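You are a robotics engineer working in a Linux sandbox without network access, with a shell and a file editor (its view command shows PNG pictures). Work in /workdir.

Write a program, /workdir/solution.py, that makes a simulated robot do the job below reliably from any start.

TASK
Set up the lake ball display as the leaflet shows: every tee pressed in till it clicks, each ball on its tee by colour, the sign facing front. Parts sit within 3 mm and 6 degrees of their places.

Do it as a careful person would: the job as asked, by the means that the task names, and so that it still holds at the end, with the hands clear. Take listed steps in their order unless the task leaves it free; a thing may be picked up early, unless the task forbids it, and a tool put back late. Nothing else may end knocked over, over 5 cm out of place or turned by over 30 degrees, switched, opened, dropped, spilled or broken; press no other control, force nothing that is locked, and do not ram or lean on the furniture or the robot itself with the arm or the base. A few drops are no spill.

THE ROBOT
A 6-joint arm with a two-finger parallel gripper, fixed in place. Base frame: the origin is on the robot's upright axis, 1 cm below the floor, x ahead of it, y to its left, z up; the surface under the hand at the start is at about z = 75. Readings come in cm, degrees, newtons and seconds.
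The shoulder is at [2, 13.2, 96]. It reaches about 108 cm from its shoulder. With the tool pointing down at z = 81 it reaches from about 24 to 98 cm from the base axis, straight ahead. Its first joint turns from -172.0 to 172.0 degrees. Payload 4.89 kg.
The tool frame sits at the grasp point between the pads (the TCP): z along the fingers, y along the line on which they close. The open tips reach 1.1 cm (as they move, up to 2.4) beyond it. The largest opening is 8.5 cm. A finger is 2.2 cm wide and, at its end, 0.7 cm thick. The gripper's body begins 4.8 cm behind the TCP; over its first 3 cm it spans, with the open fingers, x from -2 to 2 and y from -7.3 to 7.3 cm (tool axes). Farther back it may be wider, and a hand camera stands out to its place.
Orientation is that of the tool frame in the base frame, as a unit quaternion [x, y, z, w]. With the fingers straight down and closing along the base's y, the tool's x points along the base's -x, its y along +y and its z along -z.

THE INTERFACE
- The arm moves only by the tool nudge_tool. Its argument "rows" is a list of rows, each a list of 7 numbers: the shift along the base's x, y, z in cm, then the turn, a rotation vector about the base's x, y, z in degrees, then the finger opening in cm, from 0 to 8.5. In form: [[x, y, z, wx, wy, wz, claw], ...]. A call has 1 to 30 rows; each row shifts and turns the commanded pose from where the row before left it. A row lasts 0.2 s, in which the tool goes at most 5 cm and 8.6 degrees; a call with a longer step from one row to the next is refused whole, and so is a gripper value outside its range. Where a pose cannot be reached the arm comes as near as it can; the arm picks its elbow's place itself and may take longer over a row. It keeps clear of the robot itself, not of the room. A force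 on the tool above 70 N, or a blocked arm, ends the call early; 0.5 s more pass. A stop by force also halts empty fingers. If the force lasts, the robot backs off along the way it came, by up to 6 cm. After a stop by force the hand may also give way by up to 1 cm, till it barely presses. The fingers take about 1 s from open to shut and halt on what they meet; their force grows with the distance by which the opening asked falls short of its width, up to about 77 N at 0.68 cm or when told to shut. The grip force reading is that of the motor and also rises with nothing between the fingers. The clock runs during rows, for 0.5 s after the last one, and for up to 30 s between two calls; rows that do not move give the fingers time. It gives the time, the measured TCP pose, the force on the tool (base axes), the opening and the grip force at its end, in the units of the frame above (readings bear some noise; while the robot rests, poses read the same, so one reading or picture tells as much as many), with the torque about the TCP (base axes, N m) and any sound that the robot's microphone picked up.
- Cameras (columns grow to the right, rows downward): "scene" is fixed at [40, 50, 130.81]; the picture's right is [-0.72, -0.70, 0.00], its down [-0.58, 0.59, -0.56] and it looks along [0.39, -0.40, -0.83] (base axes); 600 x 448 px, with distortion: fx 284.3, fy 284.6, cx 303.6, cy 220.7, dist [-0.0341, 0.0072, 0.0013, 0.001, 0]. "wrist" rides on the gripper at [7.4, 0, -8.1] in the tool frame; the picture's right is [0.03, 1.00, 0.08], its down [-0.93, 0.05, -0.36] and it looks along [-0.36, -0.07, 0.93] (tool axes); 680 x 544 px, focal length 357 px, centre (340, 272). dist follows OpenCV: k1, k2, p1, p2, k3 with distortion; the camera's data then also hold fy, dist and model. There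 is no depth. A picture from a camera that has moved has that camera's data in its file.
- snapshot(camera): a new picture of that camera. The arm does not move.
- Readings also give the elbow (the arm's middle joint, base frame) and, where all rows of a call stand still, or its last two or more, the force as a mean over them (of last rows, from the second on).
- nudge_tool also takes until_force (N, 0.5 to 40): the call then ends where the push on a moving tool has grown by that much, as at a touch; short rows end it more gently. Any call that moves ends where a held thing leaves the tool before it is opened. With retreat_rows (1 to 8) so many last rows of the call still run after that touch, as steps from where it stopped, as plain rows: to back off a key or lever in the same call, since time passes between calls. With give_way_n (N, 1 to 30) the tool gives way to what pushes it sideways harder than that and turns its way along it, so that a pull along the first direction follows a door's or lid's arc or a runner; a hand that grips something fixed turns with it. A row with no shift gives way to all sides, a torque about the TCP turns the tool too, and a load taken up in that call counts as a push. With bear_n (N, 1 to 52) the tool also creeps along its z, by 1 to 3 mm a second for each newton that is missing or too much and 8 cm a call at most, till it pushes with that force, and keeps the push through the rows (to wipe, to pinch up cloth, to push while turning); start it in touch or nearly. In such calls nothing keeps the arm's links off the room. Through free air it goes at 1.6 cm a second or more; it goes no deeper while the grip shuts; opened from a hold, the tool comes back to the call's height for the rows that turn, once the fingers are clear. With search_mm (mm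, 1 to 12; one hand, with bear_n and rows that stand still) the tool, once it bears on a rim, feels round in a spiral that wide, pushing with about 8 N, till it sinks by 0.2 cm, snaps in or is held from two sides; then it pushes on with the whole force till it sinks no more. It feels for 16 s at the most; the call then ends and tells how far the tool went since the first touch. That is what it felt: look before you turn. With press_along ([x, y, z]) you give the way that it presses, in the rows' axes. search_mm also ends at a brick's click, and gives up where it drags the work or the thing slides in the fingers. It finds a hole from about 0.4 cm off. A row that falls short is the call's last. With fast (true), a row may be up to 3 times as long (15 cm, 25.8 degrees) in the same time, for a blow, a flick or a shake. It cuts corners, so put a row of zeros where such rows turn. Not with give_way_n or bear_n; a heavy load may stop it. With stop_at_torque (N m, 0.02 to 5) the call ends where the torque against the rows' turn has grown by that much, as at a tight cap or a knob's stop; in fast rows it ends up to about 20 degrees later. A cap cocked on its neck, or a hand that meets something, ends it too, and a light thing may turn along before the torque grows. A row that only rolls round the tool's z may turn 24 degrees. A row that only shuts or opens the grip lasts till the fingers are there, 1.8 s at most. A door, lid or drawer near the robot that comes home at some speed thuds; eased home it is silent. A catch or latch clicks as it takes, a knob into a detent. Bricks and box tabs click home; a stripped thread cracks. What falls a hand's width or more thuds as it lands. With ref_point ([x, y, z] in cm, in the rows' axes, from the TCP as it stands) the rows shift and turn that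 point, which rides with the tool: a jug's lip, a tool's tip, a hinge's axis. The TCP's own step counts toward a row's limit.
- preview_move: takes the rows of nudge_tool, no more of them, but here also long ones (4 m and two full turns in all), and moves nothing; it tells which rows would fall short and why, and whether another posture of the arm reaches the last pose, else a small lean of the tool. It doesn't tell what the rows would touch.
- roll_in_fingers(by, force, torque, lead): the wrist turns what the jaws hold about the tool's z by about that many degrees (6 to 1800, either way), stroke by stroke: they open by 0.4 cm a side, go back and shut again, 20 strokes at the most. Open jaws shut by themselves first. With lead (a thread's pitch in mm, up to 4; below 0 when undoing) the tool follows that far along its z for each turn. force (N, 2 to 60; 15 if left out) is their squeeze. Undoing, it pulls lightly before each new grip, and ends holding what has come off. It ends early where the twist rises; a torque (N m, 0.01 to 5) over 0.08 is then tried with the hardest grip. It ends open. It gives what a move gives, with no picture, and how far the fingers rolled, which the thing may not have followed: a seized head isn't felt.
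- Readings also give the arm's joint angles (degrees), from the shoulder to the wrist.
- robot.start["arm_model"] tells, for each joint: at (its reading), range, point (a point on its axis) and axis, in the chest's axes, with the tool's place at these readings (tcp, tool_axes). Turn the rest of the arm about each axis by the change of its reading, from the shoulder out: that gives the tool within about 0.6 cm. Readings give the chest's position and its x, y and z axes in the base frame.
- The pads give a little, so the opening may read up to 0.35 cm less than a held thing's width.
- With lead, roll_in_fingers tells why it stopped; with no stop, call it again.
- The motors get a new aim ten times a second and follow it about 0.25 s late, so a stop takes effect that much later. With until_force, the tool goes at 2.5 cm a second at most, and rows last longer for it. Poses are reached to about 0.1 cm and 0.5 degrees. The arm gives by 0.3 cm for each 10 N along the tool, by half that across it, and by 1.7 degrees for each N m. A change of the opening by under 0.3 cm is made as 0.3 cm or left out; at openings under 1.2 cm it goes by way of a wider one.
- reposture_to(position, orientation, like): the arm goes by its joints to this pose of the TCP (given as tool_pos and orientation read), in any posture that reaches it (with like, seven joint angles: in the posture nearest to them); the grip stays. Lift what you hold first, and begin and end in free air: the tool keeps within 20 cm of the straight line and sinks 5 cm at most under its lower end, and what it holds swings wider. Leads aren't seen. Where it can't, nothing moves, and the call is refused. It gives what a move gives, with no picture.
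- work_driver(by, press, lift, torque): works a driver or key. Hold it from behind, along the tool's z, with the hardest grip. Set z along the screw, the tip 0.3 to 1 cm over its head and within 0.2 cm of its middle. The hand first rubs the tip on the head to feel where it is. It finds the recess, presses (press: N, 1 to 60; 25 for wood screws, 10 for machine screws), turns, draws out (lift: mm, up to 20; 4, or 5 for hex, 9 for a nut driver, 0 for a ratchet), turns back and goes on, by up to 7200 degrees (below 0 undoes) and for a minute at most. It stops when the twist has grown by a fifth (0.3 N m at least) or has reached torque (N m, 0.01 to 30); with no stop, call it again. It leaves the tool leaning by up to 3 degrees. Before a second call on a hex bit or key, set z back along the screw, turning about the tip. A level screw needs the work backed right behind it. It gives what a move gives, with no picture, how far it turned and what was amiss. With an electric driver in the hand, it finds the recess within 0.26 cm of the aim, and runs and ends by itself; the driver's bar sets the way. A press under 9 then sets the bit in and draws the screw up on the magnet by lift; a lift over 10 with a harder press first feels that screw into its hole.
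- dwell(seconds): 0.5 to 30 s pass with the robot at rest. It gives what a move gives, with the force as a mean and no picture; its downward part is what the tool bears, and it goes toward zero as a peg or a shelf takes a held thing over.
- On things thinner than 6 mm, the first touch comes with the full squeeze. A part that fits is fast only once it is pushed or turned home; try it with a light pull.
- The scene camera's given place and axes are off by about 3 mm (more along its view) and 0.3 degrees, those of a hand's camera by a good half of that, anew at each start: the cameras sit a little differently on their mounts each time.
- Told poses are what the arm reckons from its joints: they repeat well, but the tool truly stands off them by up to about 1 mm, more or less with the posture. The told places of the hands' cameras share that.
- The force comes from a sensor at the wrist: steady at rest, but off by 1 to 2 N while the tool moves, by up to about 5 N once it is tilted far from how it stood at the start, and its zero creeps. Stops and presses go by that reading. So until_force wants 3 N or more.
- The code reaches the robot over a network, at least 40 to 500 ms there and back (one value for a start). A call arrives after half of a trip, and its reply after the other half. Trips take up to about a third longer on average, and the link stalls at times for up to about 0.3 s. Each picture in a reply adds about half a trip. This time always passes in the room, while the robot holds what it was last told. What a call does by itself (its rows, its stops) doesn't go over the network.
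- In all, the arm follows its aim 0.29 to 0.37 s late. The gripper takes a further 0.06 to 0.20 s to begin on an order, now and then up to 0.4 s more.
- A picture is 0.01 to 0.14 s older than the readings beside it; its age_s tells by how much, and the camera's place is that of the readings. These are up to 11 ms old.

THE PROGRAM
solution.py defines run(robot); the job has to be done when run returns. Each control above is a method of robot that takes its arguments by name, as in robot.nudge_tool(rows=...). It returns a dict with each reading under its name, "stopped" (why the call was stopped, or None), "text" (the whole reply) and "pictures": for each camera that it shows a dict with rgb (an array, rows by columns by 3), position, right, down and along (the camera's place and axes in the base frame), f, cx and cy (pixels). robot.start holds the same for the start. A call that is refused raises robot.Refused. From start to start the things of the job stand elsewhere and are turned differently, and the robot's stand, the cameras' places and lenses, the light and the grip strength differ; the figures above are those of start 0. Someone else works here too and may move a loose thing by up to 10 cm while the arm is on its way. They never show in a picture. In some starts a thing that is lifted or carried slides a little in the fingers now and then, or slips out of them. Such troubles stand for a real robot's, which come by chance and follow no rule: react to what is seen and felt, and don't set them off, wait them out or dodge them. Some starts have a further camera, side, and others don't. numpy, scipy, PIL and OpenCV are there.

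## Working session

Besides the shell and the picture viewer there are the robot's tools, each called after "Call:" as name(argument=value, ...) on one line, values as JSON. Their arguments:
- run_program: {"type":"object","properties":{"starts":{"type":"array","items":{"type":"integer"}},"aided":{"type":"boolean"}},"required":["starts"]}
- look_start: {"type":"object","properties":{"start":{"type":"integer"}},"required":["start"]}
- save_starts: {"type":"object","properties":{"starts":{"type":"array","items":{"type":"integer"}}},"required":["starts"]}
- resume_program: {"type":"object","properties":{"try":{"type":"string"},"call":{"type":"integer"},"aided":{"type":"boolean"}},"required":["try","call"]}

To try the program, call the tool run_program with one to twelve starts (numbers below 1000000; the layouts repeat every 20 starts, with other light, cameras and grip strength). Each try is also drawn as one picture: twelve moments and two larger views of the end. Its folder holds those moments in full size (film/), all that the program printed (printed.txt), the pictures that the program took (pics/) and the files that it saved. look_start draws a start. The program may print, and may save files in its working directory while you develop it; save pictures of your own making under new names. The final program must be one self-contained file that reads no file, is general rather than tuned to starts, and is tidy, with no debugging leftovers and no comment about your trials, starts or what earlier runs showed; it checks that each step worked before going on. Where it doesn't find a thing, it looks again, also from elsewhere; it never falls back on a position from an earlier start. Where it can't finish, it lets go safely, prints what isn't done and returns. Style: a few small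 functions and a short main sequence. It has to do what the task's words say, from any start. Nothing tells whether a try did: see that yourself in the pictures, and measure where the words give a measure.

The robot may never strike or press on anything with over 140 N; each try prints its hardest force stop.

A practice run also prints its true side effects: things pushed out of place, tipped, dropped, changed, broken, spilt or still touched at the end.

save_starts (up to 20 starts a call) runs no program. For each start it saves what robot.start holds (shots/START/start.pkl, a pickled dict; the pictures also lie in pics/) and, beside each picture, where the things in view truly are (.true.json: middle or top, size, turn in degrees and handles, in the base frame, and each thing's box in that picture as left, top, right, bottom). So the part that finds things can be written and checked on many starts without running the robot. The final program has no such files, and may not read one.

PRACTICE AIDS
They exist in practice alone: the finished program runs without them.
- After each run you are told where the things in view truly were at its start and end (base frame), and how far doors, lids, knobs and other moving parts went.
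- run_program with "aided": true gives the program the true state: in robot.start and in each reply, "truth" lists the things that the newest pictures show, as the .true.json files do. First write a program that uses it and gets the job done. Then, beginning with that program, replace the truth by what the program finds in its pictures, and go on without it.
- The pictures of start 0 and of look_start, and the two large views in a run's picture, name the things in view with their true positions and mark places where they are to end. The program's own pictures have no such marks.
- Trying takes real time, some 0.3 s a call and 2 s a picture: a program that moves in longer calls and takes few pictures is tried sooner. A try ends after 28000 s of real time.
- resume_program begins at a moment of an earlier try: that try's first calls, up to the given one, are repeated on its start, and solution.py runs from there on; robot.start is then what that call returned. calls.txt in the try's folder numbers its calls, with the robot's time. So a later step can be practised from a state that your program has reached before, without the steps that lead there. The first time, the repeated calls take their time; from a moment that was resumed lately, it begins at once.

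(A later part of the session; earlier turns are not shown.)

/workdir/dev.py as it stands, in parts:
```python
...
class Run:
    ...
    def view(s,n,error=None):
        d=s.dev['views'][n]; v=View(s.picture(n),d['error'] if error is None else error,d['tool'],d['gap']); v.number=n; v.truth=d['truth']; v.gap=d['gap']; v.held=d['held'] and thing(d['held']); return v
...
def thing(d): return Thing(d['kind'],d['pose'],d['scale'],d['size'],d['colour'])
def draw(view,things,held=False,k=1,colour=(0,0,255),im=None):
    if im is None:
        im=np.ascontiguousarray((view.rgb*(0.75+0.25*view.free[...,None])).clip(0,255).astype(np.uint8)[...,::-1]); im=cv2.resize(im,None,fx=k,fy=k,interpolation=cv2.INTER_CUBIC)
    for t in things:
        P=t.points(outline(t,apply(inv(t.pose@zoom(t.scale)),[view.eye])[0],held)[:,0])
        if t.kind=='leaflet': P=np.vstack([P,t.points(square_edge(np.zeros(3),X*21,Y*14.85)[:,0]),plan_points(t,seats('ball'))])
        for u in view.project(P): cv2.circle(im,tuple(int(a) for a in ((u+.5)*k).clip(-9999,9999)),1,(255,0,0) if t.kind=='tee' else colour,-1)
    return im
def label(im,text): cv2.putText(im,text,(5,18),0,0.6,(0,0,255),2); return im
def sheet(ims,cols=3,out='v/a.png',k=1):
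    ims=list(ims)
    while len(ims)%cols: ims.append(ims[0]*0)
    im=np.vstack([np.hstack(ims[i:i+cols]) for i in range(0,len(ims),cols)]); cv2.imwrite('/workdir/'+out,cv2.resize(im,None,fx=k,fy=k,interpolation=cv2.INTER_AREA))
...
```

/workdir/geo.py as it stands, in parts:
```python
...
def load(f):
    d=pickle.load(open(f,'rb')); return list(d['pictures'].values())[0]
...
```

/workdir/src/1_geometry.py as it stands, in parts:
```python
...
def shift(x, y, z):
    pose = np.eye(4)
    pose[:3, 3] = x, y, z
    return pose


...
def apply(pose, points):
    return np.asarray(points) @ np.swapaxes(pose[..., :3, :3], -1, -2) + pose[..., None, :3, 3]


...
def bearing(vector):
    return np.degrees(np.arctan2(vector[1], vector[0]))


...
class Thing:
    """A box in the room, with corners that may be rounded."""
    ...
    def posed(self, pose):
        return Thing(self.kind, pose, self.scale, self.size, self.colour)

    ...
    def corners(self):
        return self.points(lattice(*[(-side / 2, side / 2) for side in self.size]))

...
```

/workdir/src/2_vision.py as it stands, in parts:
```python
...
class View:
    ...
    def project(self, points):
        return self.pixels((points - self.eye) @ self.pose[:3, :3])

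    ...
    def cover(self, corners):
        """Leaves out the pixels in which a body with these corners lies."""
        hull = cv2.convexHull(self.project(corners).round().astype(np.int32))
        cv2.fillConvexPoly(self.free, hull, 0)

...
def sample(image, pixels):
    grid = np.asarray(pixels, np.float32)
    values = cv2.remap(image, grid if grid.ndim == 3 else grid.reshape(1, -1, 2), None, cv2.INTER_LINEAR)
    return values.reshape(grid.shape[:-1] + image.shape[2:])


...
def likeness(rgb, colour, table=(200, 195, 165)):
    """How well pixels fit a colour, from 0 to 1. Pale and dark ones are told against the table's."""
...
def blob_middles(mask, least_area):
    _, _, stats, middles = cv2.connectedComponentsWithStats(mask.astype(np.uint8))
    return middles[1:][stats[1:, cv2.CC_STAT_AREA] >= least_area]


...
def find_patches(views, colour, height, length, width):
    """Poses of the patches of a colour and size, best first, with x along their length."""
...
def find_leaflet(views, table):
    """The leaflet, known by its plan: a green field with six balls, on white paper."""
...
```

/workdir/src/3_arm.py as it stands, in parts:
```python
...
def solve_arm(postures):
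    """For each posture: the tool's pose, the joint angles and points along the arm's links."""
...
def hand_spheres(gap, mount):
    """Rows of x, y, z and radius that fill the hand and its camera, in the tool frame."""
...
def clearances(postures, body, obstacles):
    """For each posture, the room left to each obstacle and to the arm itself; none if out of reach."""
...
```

```bash
cd /workdir && cat > t.py <<'E'
from dev import *
import re,collections
D=[x for f in glob.glob('runs/016_*/prev.pkl') for x in pickle.load(open(f,'rb'))]
print(D[0][1]); C=collections.Counter(re.sub(r'[-\d.]+','#',r['text'])[:150] for p,r in D)
for k,v in C.most_common(14): print(v,k)
print(next(r for p,r in D if 'body' in r['text']))
E
python t.py
```

```text
{'stopped': None, 'text': 'every row is in reach', 'every row is in reach': '', 'truth': [{'name': 'display base', 'centre': [64.5, 18.9, 76.7], 'size': [25.1, 20.3, 3.8], 'yaw': -11.0, 'tilt': 0, 'foot_top_z': [74.8, 78.6]}, {'name': 'long step', 'centre': [82.7, -0.6, 75.9], 'size': [16.4, 5.0, 2.1], 'yaw': 55.0, 'tilt': 0, 'foot_top_z': [74.8, 76.9]}, {'name': 'tall step', 'centre': [68.7, -5.9, 76.9], 'size': [8.7, 5.0, 4.3], 'yaw': -65.0, 'tilt': 0, 'foot_top_z': [74.8, 79.1]}, {'name': 'sample ball', 'centre': [58.3, 52.1, 77.6], 'size': [4.1, 4.1, 4.1], 'yaw': -50.0, 'tilt': 47, 'foot_top_z': [74.5, 80.7]}, {'name': 'sample ball', 'centre': [67.1, 50.3, 77.6], 'size': [4.1, 4.1, 4.1], 'yaw': -30.0, 'tilt': 38, 'foot_top_z': [74.7, 80.5]}, {'name': 'sample ball', 'centre': [65.6, 41.5, 77.6], 'size': [4.1, 4.1, 4.1], 'yaw': -11.0, 'tilt': 48, 'foot_top_z': [74.6, 80.6]}, {'name': 'sample ball', 'centre': [62.0, 46.8, 77.6], 'size': [4.1, 4.1, 4.1], 'yaw': 20.0, 'tilt': 42, 'foot_top_z': [74.5, 80.7]}, {'name': 'sample ball',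 'centre': [70.7, 45.1, 77.6], 'size': [4.1, 4.1, 4.1], 'yaw': 46.0, 'tilt': 45, 'foot_top_z': [74.6, 80.6]}, {'name': 'sample ball', 'centre': [63.4, 55.6, 77.6], 'size': [4.1, 4.1, 4.1], 'yaw': 69.0, 'tilt': 38, 'foot_top_z': [74.5, 80.6]}, {'name': 'sign post', 'centre': [78.7, -16.4, 75.6], 'size': [1.5, 1.5, 15.0], 'yaw': -70.0, 'tilt': 90, 'foot_top_z': [74.8, 76.3]}, {'name': 'sign post', 'centre': [81.9, -24.6, 75.6], 'size': [1.5, 1.5, 15.0], 'yaw': -84.0, 'tilt': 90, 'foot_top_z': [74.8, 76.3]}, {'name': 'price sign', 'centre': [54.8, -10.2, 76.2], 'size': [20.3, 0.6, 5.4], 'yaw': 49.0, 'tilt': 90, 'foot_top_z': [75.9, 76.5]}, {'name': 'castle tee', 'centre': [40.9, 44.9, 77.2], 'size': [1.3, 1.3, 4.0], 'yaw': 116.0, 'tilt': 0, 'foot_top_z': [75.2, 79.2]}, {'name': 'castle tee', 'centre': [43.1, 41.5, 77.2], 'size': [1.3, 1.3, 4.0], 'yaw': -39.0, 'tilt': 0, 'foot_top_z': [75.2, 79.2]}, {'name': 'castle tee', 'centre': [45.3, 38.1, 77.2], 'size': [1.3, 1.3, 4.0], 'yaw': 32.0, 'tilt': 0, 'foot_top_z': [75.2, 79.2]}, {'name': 'castle tee', 'centre': [44.4, 47.2, 77.2], 'size': [1.3, 1.3, 4.0], 'yaw': 110.0, 'tilt': 0, 'foot_top_z': [75.2, 79.2]}]}
729 every row is in reach
9 would fall short: row #, # (row #: the arm would meet the robot's body; short by # cm and # degrees; no clear posture reaches the last pose from here;
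7 would fall short: row # (row #: the arm would meet the robot's body; short by # cm and # degrees; no clear posture reaches the last pose from here; it
6 would fall short: row #, #, #, #, #, #, #, #, #, #, #, #, #, #, #, #, #, #, #, #, #, #, #, #, #, #, # (row #: the arm would meet the robot's body; sho
4 would fall short: row #, #, #, #, #, #, #, #, #, #, #, #, #, #, #, #, #, # (row #: the arm would meet the robot's body; short by # cm and # degrees; n
4 would fall short: row #, #, #, #, # (row #: the arm would meet the robot's body; short by # cm and # degrees; no clear posture reaches the last pose f
3 would fall short: row #, #, #, #, #, #, #, #, #, #, #, #, #, #, #, #, # (row #: the arm would meet the robot's body; short by # cm and # degrees; no c
2 would fall short: row #, #, #, #, #, # (row #: the arm would meet the robot's body; short by # cm and # degrees; another posture of the arm reaches th
2 would fall short: row #, #, # (row #: the arm would meet the robot's body; short by # cm and # degrees; another posture of the arm reaches the last po
2 would fall short: row #, #, #, # (row #: the arm would meet the robot's body; short by # cm and # degrees; no clear posture reaches the last pose from
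2 would fall short: row #, #, #, #, #, #, #, #, #, # (row #: the arm would meet the robot's body; short by # cm and # degrees; another posture of the ar
1 would fall short: row #, #, #, #, #, #, #, # (row #: the arm would meet the robot's body; short by # cm and # degrees; another posture of the arm reac
1 would fall short: row #, #, # (row #: the arm would meet the robot's body; short by # cm and # degrees; no clear posture reaches the last pose from he
1 would fall short: row #, #, #, #, #, #, #, #, #, #, #, #, #, #, #, # (row #: the arm would meet the robot's body; short by # cm and # degrees; no clea
{'stopped': None, 'text': "would fall short: row 4, 5, 6, 7, 8, 9, 10, 11, 12, 13, 14, 15, 16, 17, 18, 19, 20, 21, 22, 23, 24, 25, 26, 27, 28, 29, 30 (row 4: the arm would meet the robot's body; short by 1.4 cm and 1.0 degrees; another posture of the arm reaches the last pose)", 'would fall short': "row 4, 5, 6, 7, 8, 9, 10, 11, 12, 13, 14, 15, 16, 17, 18, 19, 20, 21, 22, 23, 24, 25, 26, 27, 28, 29, 30 (row 4: the arm would meet the robot's body; short by 1.4 cm and 1.0 degrees; another posture of the arm reaches the last pose)", 'truth': [{'name': 'display base', 'centre': [64.5, 18.9, 76.7], 'size': [25.1, 20.3, 3.8], 'yaw': -11.0, 'tilt': 0, 'foot_top_z': [74.8, 78.6]}, {'name': 'long step', 'centre': [82.7, -0.6, 75.9], 'size': [16.4, 5.0, 2.1], 'yaw': 55.0, 'tilt': 0, 'foot_top_z': [74.8, 76.9]}, {'name': 'tall step', 'centre': [68.7, -5.9, 76.9], 'size': [8.7, 5.0, 4.3], 'yaw': -65.0, 'tilt': 0, 'foot_top_z': [74.8, 79.1]}, {'name': 'sample ball', 'centre': [58.3, 52.1, 77.6], 'size': [4.1, 4.1, 4.1], 'yaw': -50.0, 'tilt': 47, 'foot_top_z': [74.5, 80.7]}, {'name': 'sample ball', 'centre': [67.1, 50.3, 77.6], 'size': [4.1, 4.1, 4.1], 'yaw': -30.0, 'tilt': 38, 'foot_top_z':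 [74.7, 80.5]}, {'name': 'sample ball', 'centre': [65.6, 41.5, 77.6], 'size': [4.1, 4.1, 4.1], 'yaw': -11.0, 'tilt': 48, 'foot_top_z': [74.6, 80.6]}, {'name': 'sample ball', 'centre': [62.0, 46.8, 77.6], 'size': [4.1, 4.1, 4.1], 'yaw': 20.0, 'tilt': 42, 'foot_top_z': [74.5, 80.7]}, {'name': 'sample ball', 'centre': [70.7, 45.1, 77.6], 'size': [4.1, 4.1, 4.1], 'yaw': 46.0, 'tilt': 45, 'foot_top_z': [74.6, 80.6]}, {'name': 'sample ball', 'centre': [63.4, 55.6, 77.6], 'size': [4.1, 4.1, 4.1], 'yaw': 69.0, 'tilt': 38, 'foot_top_z': [74.5, 80.6]}, {'name': 'sign post', 'centre': [78.7, -16.4, 75.6], 'size': [1.5, 1.5, 15.0], 'yaw': -70.0, 'tilt': 90, 'foot_top_z': [74.8, 76.3]}, {'name': 'sign post', 'centre': [81.9, -24.6, 75.6], 'size': [1.5, 1.5, 15.0], 'yaw': -84.0, 'tilt': 90, 'foot_top_z': [74.8, 76.3]}, {'name': 'price sign', 'centre': [54.8, -10.2, 76.2], 'size': [20.3, 0.6, 5.4], 'yaw': 49.0, 'tilt': 90, 'foot_top_z': [75.9, 76.5]}, {'name': 'castle tee', 'centre': [40.9, 44.9, 77.2], 'size': [1.3, 1.3, 4.0], 'yaw': 116.0, 'tilt': 0, 'foot_top_z': [75.2, 79.2]}, {'name': 'castle tee', 'centre': [43.1, 41.5, 77.2], 'size': [1.3, 1.3, 4.0], 'yaw': -39.0, 'tilt': 0, 'foot_top_z': [75.2, 79.2]}, {'name': 'castle tee', 'centre': [45.3, 38.1, 77.2], 'size': [1.3, 1.3, 4.0], 'yaw': 32.0, 'tilt': 0, 'foot_top_z': [75.2, 79.2]}, {'name': 'castle tee', 'centre': [44.4, 47.2, 77.2], 'size': [1.3, 1.3, 4.0], 'yaw': 110.0, 'tilt': 0, 'foot_top_z': [75.2, 79.2]}]}
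```

```bash
cd /workdir && cat > t.py <<'E'
from dev import *
import re,collections
D=[x for f in glob.glob('runs/016_*/prev.pkl') for x in pickle.load(open(f,'rb'))]
mount=Run('011_start2').mount; body=hand_spheres(8.5,mount)
good=[];bad=[]
for p,r in D:
    m=re.search(r'\(row (\d+): ([^;]*);',r['text'])
    if not m: good.append(p); continue
    k=int(m.group(1))-1; good.append(p[:k]); bad.append((p[k],m.group(2)[-12:],k))
G=np.vstack(good)
def feat(P):
    T,J,L=solve_arm(P)
    # hand axis distance to the forearm axis
    h=apply(T,np.outer(np.linspace(-24,0,25),Z)); f=np.stack([L[:,3]+s*(L[:,8]-L[:,3]) for s in np.linspace(0,1,21)],1)
    d=norm(h[:,:,None]-f[:,None],axis=-1).min((1,2))
    c=apply(T,[mount[:3,3]]); dc=norm(c[:,:,None]-f[:,None],axis=-1).min((1,2))
    return np.column_stack([J,d,dc,clearances(P,body,[])[:,0]]),L
F,L=feat(np.array([b[0] for b in bad]))
for b,f,l in sorted(zip(bad,F,L),key=lambda x:x[0][0][0]): print(b[0].round().astype(int),b[1],b[2],f.round(1)[[1,2,3,6,7,8]],l[-1].round(),l[8].round())
pickle.dump((G,np.array([b[0] for b in bad if 'body' in b[1]])),open('gb.pkl','wb'))
E
python t.py
```

```text
[ 18  27 115  15 126 165] robot's body 28 [-19.  107.8  74.1  14.8  23.5   3.3] [  7.  37. 134.] [ 16.  23. 137.]
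[ 19  29  99  11  87 163] robot's body 26 [-20.4 126.5  95.   16.7  28.8   7.2] [ 23.  31. 123.] [ 24.  14. 125.]
[ 20  19  98  22 122 -20] robot's body 29 [-19.8 132.7  91.3  15.2  12.2   3.1] [ 15.  33. 117.] [ 19.  17. 121.]
[ 21  23 115  22 123 -98] robot's body 27 [-18.1 106.3  66.   15.1  13.9   4.7] [ 14.  37. 134.] [ 20.  22. 138.]
[ 21  37  96 -25  91 -36] robot's body 24 [-18.6 144.4 151.1  16.7  17.9   7. ] [ 14.  29. 118.] [ 18.  14. 113.]
[ 21  35 108  -3  97 -77] robot's body 24 [-17.7 115.6 100.5  16.6  16.7   6.5] [ 18.  36. 132.] [ 22.  20. 131.]
[ 22  26  96 -11 131  26] robot's body 29 [-19.2 147.3 138.6  14.3  15.7   3.8] [  6.  30. 114.] [ 14.  15. 112.]
[ 22  37 111  -8 108 107] robot's body 26 [-17.2 112.8 103.9  16.2  26.8   5.8] [ 15.  38. 134.] [ 20.  22. 133.]
[ 23  21 120  11 102 -59] robot's body 27 [-24.5  98.5  63.1  16.5  14.9   6.1] [ 24.  28. 144.] [ 23.  11. 145.]
[ 24  45 120 -77  71  29] robot's body 27 [-19.2 141.1 199.4  16.5  26.2   8.2] [ 13.  24. 125.] [ 20.  13. 115.]
[ 26  34 102 -12  90 143] robot's body 28 [-20.4 129.1 120.2  16.7  29.2   7. ] [ 22.  31. 125.] [ 23.  14. 123.]
[  26   46  120  -47  103 -157] robot's body 20 [-17.6 119.1 148.7  16.4  23.5   6.1] [ 12.  34. 136.] [ 20.  22. 129.]
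[ 27  27 107 -17 148 -99] robot's body 28 [-19.3 140.  138.   12.3  11.8   1.4] [  7.  32. 119.] [ 14.  18. 116.]
[ 27  47 115 -53  70 -50] robot's body 24 [-19.  131.4 165.2  16.8  21.4   8.3] [ 18.  29. 129.] [ 23.  15. 121.]
[ 28  24 111 -48 152  10] robot's body 28 [-19.2 148.4 176.8  11.8   8.9  -0.1] [  5.  27. 119.] [ 14.  14. 111.]
[ 28  29 119   1 132   4] robot's body 29 [-17.2 106.5  88.   14.1  12.5   3.4] [ 15.  38. 137.] [ 20.  22. 137.]
[ 30  31 107 -18 108  71] robot's body 3 [-22.5 126.  121.6  16.2  24.7   5.7] [ 19.  31. 129.] [ 22.  15. 126.]
[ 30  31 125  -8 149  92] robot's body 25 [-17.3 108.9 100.1  12.1  18.9   1.3] [ 10.  39. 137.] [ 18.  24. 135.]
[ 30  32 109 -14  97  74] robot's body 3 [-22.2 120.4 112.4  16.7  26.7   6.6] [ 24.  30. 132.] [ 24.  14. 130.]
[ 30  44 116 -50  92  75] robot's body 20 [-18.7 127.7 159.4  16.7  27.3   6.8] [ 17.  31. 131.] [ 22.  17. 124.]
[ 30  14 109  35 158 104] robot's body 29 [-17.8 129.4  76.7  11.2  18.1   0. ] [ 17.  33. 116.] [ 22.  18. 122.]
[ 31  35 118 -33 135  57] robot's body 28 [-17.7 121.8 137.4  13.8  18.5   3.1] [ 11.  36. 132.] [ 18.  22. 127.]
[ 31  35 121 -21 121 -44] robot's body 23 [-17.8 107.4 110.7  15.2  11.    2. ] [ 16.  37. 140.] [ 21.  21. 137.]
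[ 31  33 108 -18  96  27] robot's body 3 [-20.7 122.3 119.5  16.7  22.4   6.6] [ 24.  31. 131.] [ 25.  14. 128.]
[ 32  30 113 -45 141  69] robot's body 28 [-16.5 137.4 166.   13.   18.4   2.1] [ 10.  31. 124.] [ 18.  18. 117.]
[  32   50  110   21  151 -142] robot's body 12 [18.  89.5 86.3 12.  16.9  0.6] [ 14.  61. 121.] [ 23.  48. 125.]
[ 33  36 111 -28  94  44] robot's body 3 [-21.5 123.1 129.8  16.7  24.5   6.7] [ 23.  30. 132.] [ 24.  14. 128.]
[ 33  36 111 -27  99   4] robot's body 3 [-19.9 121.4 128.5  16.6  19.4   6.4] [ 22.  32. 133.] [ 24.  16. 128.]
[ 33  36 112 -27 103  26] robot's body 3 [-18.8 120.5 129.   16.5  21.2   6.1] [ 21.  33. 133.] [ 24.  17. 128.]
[ 34  28 107 -22 104   0] robot's body 4 [-23.3 127.9 126.3  16.4  17.9   6. ] [ 24.  28. 129.] [ 24.  12. 125.]
[ 35  33 117 -43 131 140] robot's body 29 [-17.4 126.4 152.1  14.2  23.4   1.9] [ 15.  33. 131.] [ 21.  19. 124.]
[ 36  31 108 -33 114 -81] robot's body 25 [-19.2 132.5 146.7  15.8  13.6   4.6] [ 20.  30. 126.] [ 23.  15. 121.]
[ 36  31 109 -34 112 -62] robot's body 25 [-19.6 131.1 145.1  15.9  13.    4. ] [ 21.  30. 127.] [ 23.  14. 122.]
[  39   21  117  -26  146 -122] robot's body 28 [-18.7 125.9 133.4  12.5  14.9   1.1] [ 21.  32. 129.] [ 24.  16. 125.]
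[ 46 -33  83 -32  24 -48] robot's body 25 [ 47.5 142.6 221.8  15.5  27.9  10.3] [ 24. -31.  91.] [  9. -24.  86.]
[  47   41   78  -58  153 -159] robot's body 13 [ 64.5 109.  231.3  10.8  14.4   0.8] [24. 47. 84.] [32. 34. 75.]
[ 47 -41 119 -46 148  68] robot's body 13 [  8.1 107.6 161.2  12.3  17.    0.9] [ 52. -19. 128.] [ 39. -25. 121.]
[  50  -38  103  -50  151 -122] robot's body 13 [ 25.3 117.2 192.5  12.   14.7   0.3] [ 54. -15. 111.] [ 41. -23. 103.]
[ 51 -37  95 -10 147  62] robot's body 13 [ 25.6 110.6 146.1  12.4  16.6   0.9] [ 60. -18. 108.] [ 44. -24. 106.]
[ 53 -28  87 -61  34  70] robot's body 11 [ 50.3 138.7 250.1  14.   30.9   8.8] [ 30. -25.  93.] [ 15. -25.  84.]
[ 54 -30  86 -66  45 140] robot's body 12 [ 51.6 136.6 254.7  13.8  30.2   8.2] [ 32. -23.  93.] [ 18. -25.  84.]
[ 56 -27  86  37 154  89] robot's body 12 [39.2 96.8 99.4 11.6 17.7  0.6] [69. -9. 95.] [ 57. -19. 101.]
[ 56 -31  79 -46 152  68] robot's body 14 [ 58.1 112.2 215.9  11.8  16.3   0.2] [57. -8. 87.] [ 45. -17.  80.]
[ 57 -27 122 -86 152  80] robot's body 13 [ 19.  107.1 211.8  11.8  17.3   0.5] [ 54.  -3. 123.] [ 49. -15. 113.]
[ 57  26  89  10 154  91] robot's body 12 [ 34.1 105.7 129.8  11.6  17.9   0.8] [ 46.  45. 100.] [ 46.  28. 101.]
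[ 60  -6  94  24 152  29] robot's body 12 [ 27.2 103.5 107.   11.8  11.4   1. ] [ 64.  15. 104.] [ 55.   1. 108.]
[  61    8   92    5  146 -129] robot's body 12 [ 26.2 109.4 130.8  12.5  15.7   1.1] [ 57.  28. 105.] [ 51.  12. 106.]
[ 63  -2 118  60 150  83] robot's body 12 [31.8 56.8 28.6 12.1 15.8  1.1] [ 71.  19. 124.] [ 67.   6. 133.]
[ 63  10  89   9 151  77] robot's body 12 [ 32.9 105.8 129.3  11.9  17.3   0.6] [ 58.  31. 101.] [ 53.  15. 102.]
[  63   -8  104    1  148 -132] robot's body 13 [ 18.8 100.8 118.6  12.2  16.    0.6] [ 64.  12. 117.] [ 54.  -1. 117.]
[ 64   7 118  26 152  46] robot's body 13 [20.1 75.1 68.7 11.8 13.7  0.2] [ 63.  29. 128.] [ 58.  14. 132.]
```

```bash
cd /workdir && grep -A7 "examined sign" runs/011_start8/printed.txt | cut -c1-150; python dev.py 011_start8 192 197 && cp v/a.png v/b.png && python dev.py 011_start111 278 280 && python -c "
import cv2,numpy as np
cv2.imwrite('v/a.png',np.vstack([cv2.imread('v/b.png'),cv2.imread('v/a.png')]))"; grep -E "^19[3-6] " runs/011_start8/moves.txt | cut -c1-200; python - <<'E'
from dev import *
r=Run('011_start8')
for n in (192,197): print([t for t in r.dev['views'][n]['truth'] if 'price' in t['name']])
r=Run('011_start111')
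print([t for t in r.dev['views'][280]['truth'] if 'price' in t['name']])
E
```

```text
[189] examined sign 1 [ 36.16 -14.85  75.78] [0.0]
[189] grip sign 4.72 [-0.49 -1.37  0.  ] [ 0.5   0.87 -0.  ] [ 36.23 -15.33  77.16  28.05  78.91  19.85]
[192] relook 1.0 [ 0.04 -0.05 -0.  ] -0.03
[194] gap 5.24 5.24 [-0.6, 0.1, 6.4]
[197] in hand 0.54 [-0.28 -0.1   0.06] [ 0.4  -0.63 -0.1 ]
[197] base 0.0 [0. 0. 0.] 0.0
[199] touch [0.03 0.02 2.4 ] [0.7, 1.1, 3.5]
[201] searched [-0.13 -0.29  2.36] [0.5, 1.0, 4.0]
193 t 386.3 n 13 [-0.01 -0.11 -4.95] claw 6.74 {'until_force': 6} -> [36.17, -15.36, 77.22] F [0.7, -1.0, 0.9] M [0.02, 0.09, -0.01] gap 6.73 0.0
194 t 388.1 n 2 [0. 0. 0.] claw 4.44  -> [36.18, -15.36, 77.24] F [-0.6, 0.1, 6.4] M [-0.12, 0.0, 0.03] gap 5.24 49.8
195 t 390.1 n 6 [0. 0. 5.] claw 4.44  -> [36.2, -15.35, 82.15] F [0.1, 0.1, -0.6] M [-0.03, 0.04, -0.04] gap 5.24 50.1
196 t 396.2 n 25 [10.73 21.24 11.72] claw 4.44  -> [46.92, 5.89, 93.9] F [1.0, 0.8, 2.2] M [0.23, -0.18, -0.07] gap 5.24 49.8
[{'name': 'price sign', 'centre': [36.1, -14.8, 75.8], 'size': [19.7, 0.6, 5.2], 'yaw': 98.0, 'tilt': 90, 'foot_top_z': [75.5, 76.1]}]
[{'name': 'price sign', 'centre': [46.8, 3.7, 93.9], 'size': [19.7, 0.6, 5.2], 'yaw': -170.0, 'tilt': 0, 'foot_top_z': [91.2, 96.6]}]
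[{'name': 'price sign', 'centre': [49.6, -21.2, 75.4], 'size': [20.5, 0.6, 5.5], 'yaw': -144.0, 'tilt': 93, 'foot_top_z': [74.4, 76.4]}]
```

View /workdir/v/a.png

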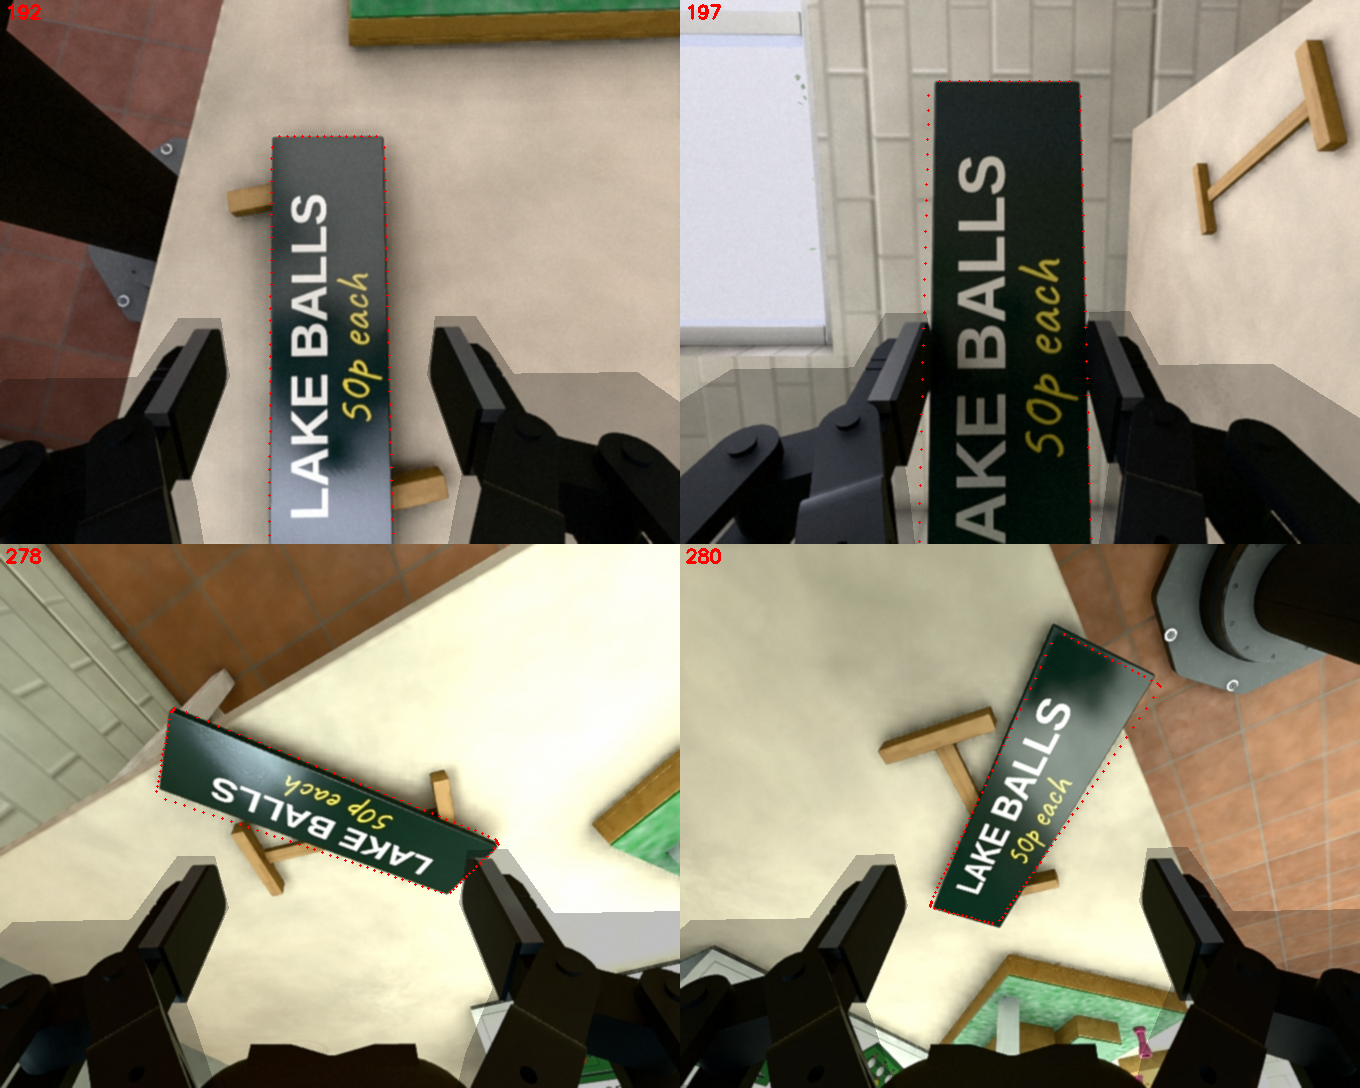

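```bash
cd /workdir && grep -B3 -A4 "^\[245\] in hand" runs/011_start9/printed.txt | cut -c1-150; grep -E "^24[0-4] " runs/011_start9/moves.txt | cut -c1-220; cat > t.py <<'E'
from dev import *
ims=[]
r=Run('011_start9')
for n in [m for m in r.numbers if m<=245][-2:]:
    v=r.view(n); im=draw(v,[])
    for f in r.fits:
        if n in f['views']: im=draw(v,[thing(f['thing']).posed(f['pose'])],f['held'],im=im)
    ims.append(im)
r=Run('011_start5')
for n in (r.numbers[0],r.numbers[5]):
    v=r.view(n); im=draw(v,[]); im[likeness(v.rgb,'pink')>.5]=(255,0,0); ims.append(im)
sheet(ims,2)
E
python t.py; cat tv.py
```

```text
[237] grip ball 1.14 [-0.    0.    1.15] [ 0. -0. -1.] [ 76.69  44.06  77.87   0.    90.   -97.32]
[240] relook 1.0 [ 0.12 -0.01 -0.  ] 0.0
[242] gap 4.12 4.15 [-0.5, 0.9, 0.5]
[245] in hand 0.6 [-0.33 -0.02 -0.17] [ 0. -0.  0.]
[245] base 1.0 [-0.03 -0.   -0.03] -0.02
[247] touch [-0.01  0.1  -0.31] [-0.2, 0.1, -0.3]
[250] check ('ball', 1) 1.0 [ 0.04 -0.02  0.04]
[250] grip ball 0.93 [ 0.   -0.    1.15] [-0.  0. -1.] [  81.93   36.72   77.8     0.     90.   -118.33]
241 t 502.2 n 13 [ 0.14  0.03 -4.96] claw 5.65 {'until_force': 6} -> [76.81, 44.05, 77.82] F [-0.4, 0.8, 0.1] M [-0.11, -0.06, 0.01] gap 5.71 0.0
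242 t 504.0 n 2 [0. 0. 0.] claw 3.35  -> [76.81, 44.06, 77.86] F [-0.5, 0.9, 0.5] M [-0.11, -0.06, 0.02] gap 4.12 40.2
243 t 505.9 n 6 [0. 0. 5.] claw 3.35  -> [76.9, 44.09, 82.89] F [-0.1, 0.7, -0.8] M [-0.1, -0.01, -0.02] gap 4.12 39.6
244 t 510.7 n 19 [ -8.52 -25.49   2.58] claw 3.35  -> [68.28, 18.55, 85.41] F [-0.7, 0.4, -0.6] M [-0.06, -0.1, 0.01] gap 4.12 39.8
from dev import *
for R in sorted(glob.glob('runs/008*'))+sys.argv[1:]:
    if '/008' in R:
        s0=pickle.load(open(R+'/s4.pkl','rb'))['pictures']['wrist']; mount=inv(shift(*(heading(10)*68+[6,0,120]))@turn(Z*10)@turn(Y*180))@camera_pose(s0); err=np.eye(4)
        def V(n):
            p=pickle.load(open(f'{R}/{n}.pkl','rb'))['pictures']['wrist']; return View(p,err,camera_pose(p)@inv(mount),8.5)
        S=[V('s%d'%i) for i in range(6)]; C=[V('base%d'%i) for i in range(3)]
    else:
        r=Run(R); S=[r.view(n) for n in r.numbers[:6]]; C=[r.view(n) for n in r.numbers[6:10]]
    b=Bench(); b.base=find_base(S,75); b.table=b.base.middle[2]-b.base.half[2]; b.leaflet=find_leaflet(S,b.table); b.fixtures=keep_out(b.leaflet)
    e=calibrate(b.base,C+clearest(S,b.base.middle,2)); b.table=b.base.middle[2]-b.base.half[2]
    for v in S: v.pose=v.pose@e
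    print(R,round(b.table,2),''.join(c[0] for c in read_colours(b.leaflet,S)),end=' '); take_stock(b,S)
```

View /workdir/v/a.png

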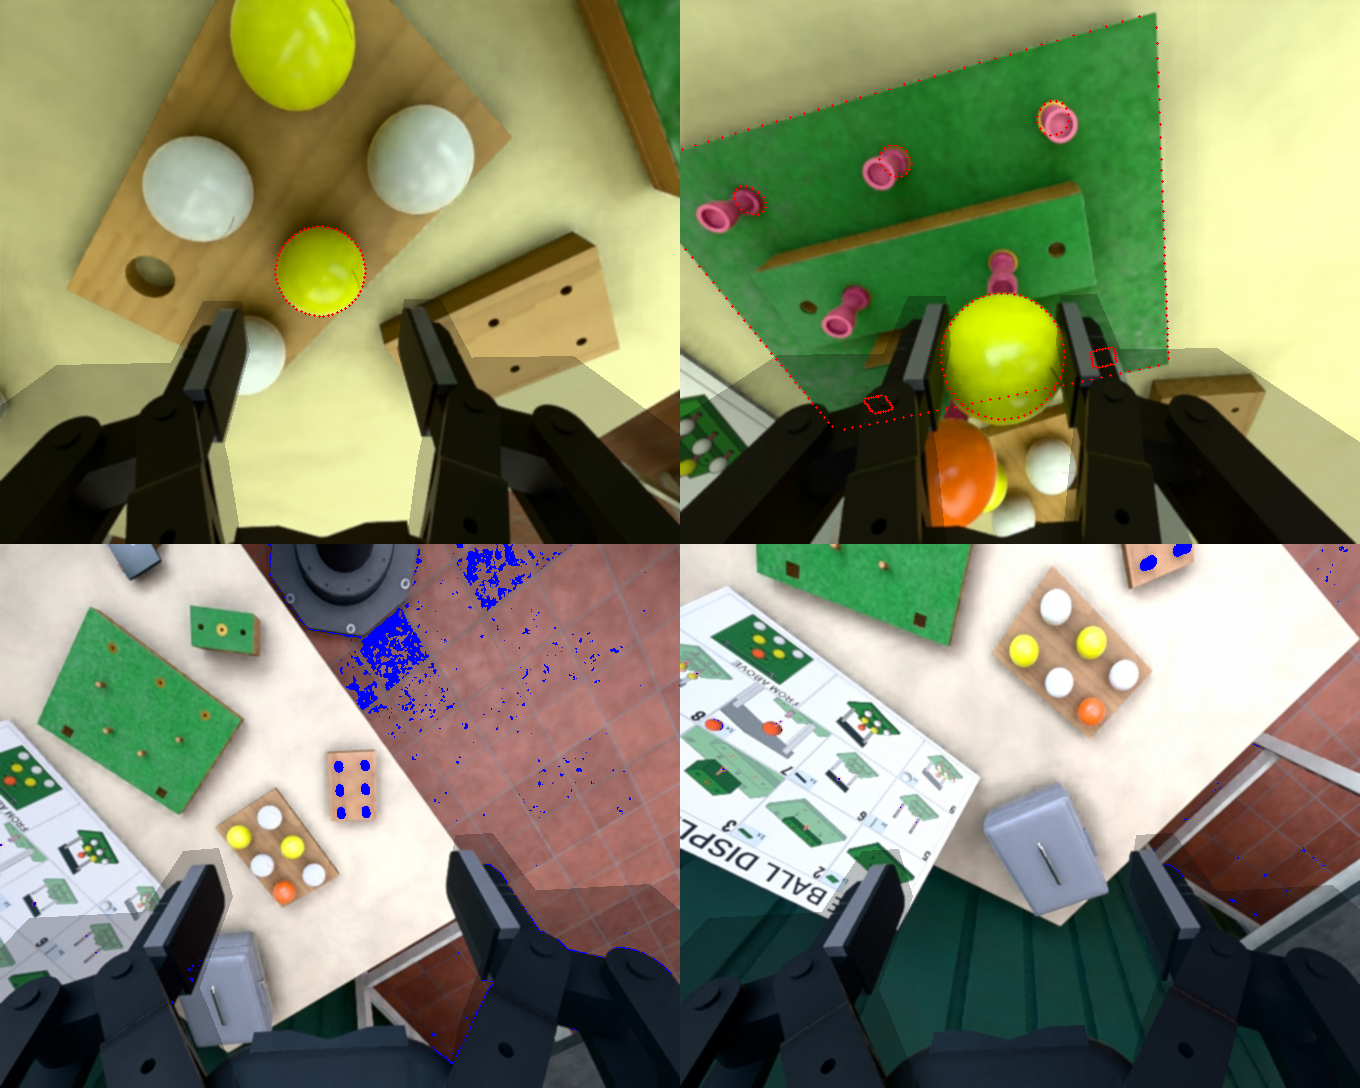

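```bash
cd /workdir && python - <<'E'
import json,glob,collections
names=collections.Counter()
for f in glob.glob('shots/*/**/*scene*.true.json',recursive=True):
    d=json.load(open(f)); d=d if isinstance(d,list) else d.get('things',d)
    names.update(t['name'] for t in d)
print(names, sorted(int(p.split('/')[1]) for p in glob.glob('shots/*')))
E
cat > t.py <<'E'
from dev import *
ims=[]
for d in sorted(glob.glob('runs/011_*')):
    r=Run(d[5:]); S=[r.view(n,r.error) for n in r.numbers[:6]]
    b=[t for v in S for t in v.truth if t['name']=='display base'][0]; table=b['foot_top_z'][0]
    lf=find_leaflet(S,table)
    for v in S: v.cover(lf.corners())
    P=find_patches(S,'slate',table+8,21,16)
    sc=[]
    for v in S:
        px=blob_middles(likeness(v.rgb,'pink')*v.free>.5,25)
        if len(px): sc+=list(np.log(sample(v.rgb,px)+8)@(1,-2,1))
    print(d,[(p[:2,3].round(),round(bearing(p[:3,0]))) for p in P],len(sc),np.sort(sc)[::-1][:40:2])
    v=S[5]; im=draw(v,[])
    for p in P:
        t=Thing('x',p@shift(0,0,-4),size=(21,16,8)); cv2.polylines(im,[cv2.convexHull(v.project(t.corners()).astype(np.int32))],True,(0,0,255),2)
    ims.append(label(im,d[9:]))
sheet(ims,4,k=.55)
E
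python t.py
```

```text
Counter({'sample ball': 240, 'castle tee': 156, 'sign post': 80, 'display base': 40, 'long step': 40, 'tall step': 40, 'price sign': 40, 'leaflet': 1}) [0, 1, 2, 3, 4, 5, 6, 7, 8, 9, 10, 11, 12, 13, 14, 15, 16, 17, 18, 19, 20, 21, 22, 23, 24, 29, 30, 31, 33, 40, 41, 49, 53, 60, 1000, 1001, 1009, 50013, 777771, 999999]
runs/011_start1 [(array([82., 53.]), 90), (array([122., -28.]), 39), (array([17., 22.]), 168)] 15 [1.09 0.95 0.91 0.89 0.87 0.85 0.82 0.73]
runs/011_start10 [(array([122., -26.]), 42), (array([72., 65.]), 102), (array([101.,  -2.]), 54), (array([ 76., -59.]), 24), (array([ 32., -15.]), 51)] 12 [1.32 1.23 1.05 1.04 1.01 0.94]
runs/011_start111 [(array([125.,  -1.]), 165), (array([94., 56.]), 18), (array([92., 77.]), 36)] 23 [0.94 0.82 0.81 0.79 0.74 0.74 0.73 0.64 0.62 0.6  0.57 0.51]
runs/011_start13 [(array([80., 71.]), 81), (array([132.,  14.]), 102)] 24 [1.16 0.97 0.95 0.93 0.91 0.87 0.84 0.83 0.77 0.71 0.63 0.36]
runs/011_start2 [(array([74., 70.]), 90)] 17 [1.35 1.23 1.06 0.9  0.86 0.85 0.84 0.83 0.81]
runs/011_start3 [(array([ 25., -14.]), 78), (array([130.,  48.]), 93), (array([100.,  72.]), 120), (array([123.,  75.]), 99), (array([87., 72.]), 141), (array([ 96., -56.]), 147)] 45 [1.27 1.13 1.05 1.04 1.03 1.01 0.99 0.98 0.97 0.96 0.95 0.73 0.5  0.42 0.4  0.38 0.37 0.36 0.35 0.35]
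runs/011_start4 [(array([88., 71.]), 57), (array([109.,  66.]), 150), (array([ 25., -13.]), 78)] 23 [1.63 1.22 1.18 1.06 1.04 0.98 0.96 0.96 0.94 0.9  0.86 0.31]
runs/011_start5 [(array([74., 83.]), 168), (array([76., 64.]), 90), (array([100.,  62.]), 138), (array([20., 25.]), 138)] 41 [1.41 1.26 1.17 1.09 1.08 1.07 0.92 0.54 0.38 0.37 0.36 0.36 0.36 0.35 0.35 0.35 0.35 0.34 0.34 0.33]
runs/011_start6 [(array([112.,   2.]), 9), (array([110., -58.]), 165), (array([114., -27.]), 54), (array([132.,  -0.]), 90), (array([90., 67.]), 48), (array([ 97., -49.]), 141), (array([123., -29.]), 72), (array([18., 24.]), 156)] 19 [1.36 1.23 1.2  1.18 1.13 1.08 1.06 1.03 0.99 0.94]
runs/011_start7 [(array([61., 68.]), 57), (array([ 19., -12.]), 3), (array([16., 19.]), 72)] 18 [1.36 1.24 1.23 0.92 0.9  0.87 0.85 0.8  0.77]
runs/011_start8 [(array([90., 81.]), 0), (array([89., 56.]), 54), (array([17., 23.]), 138)] 13 [1.02 0.97 0.95 0.82 0.81 0.79 0.71]
runs/011_start9 [(array([97., 60.]), 48), (array([115., -25.]), 162), (array([117.,  -3.]), 0), (array([ 80., -58.]), 30), (array([ 59., -56.]), 132), (array([18., 24.]), 138)] 16 [0.97 0.96 0.92 0.89 0.86 0.86 0.81 0.78]
```

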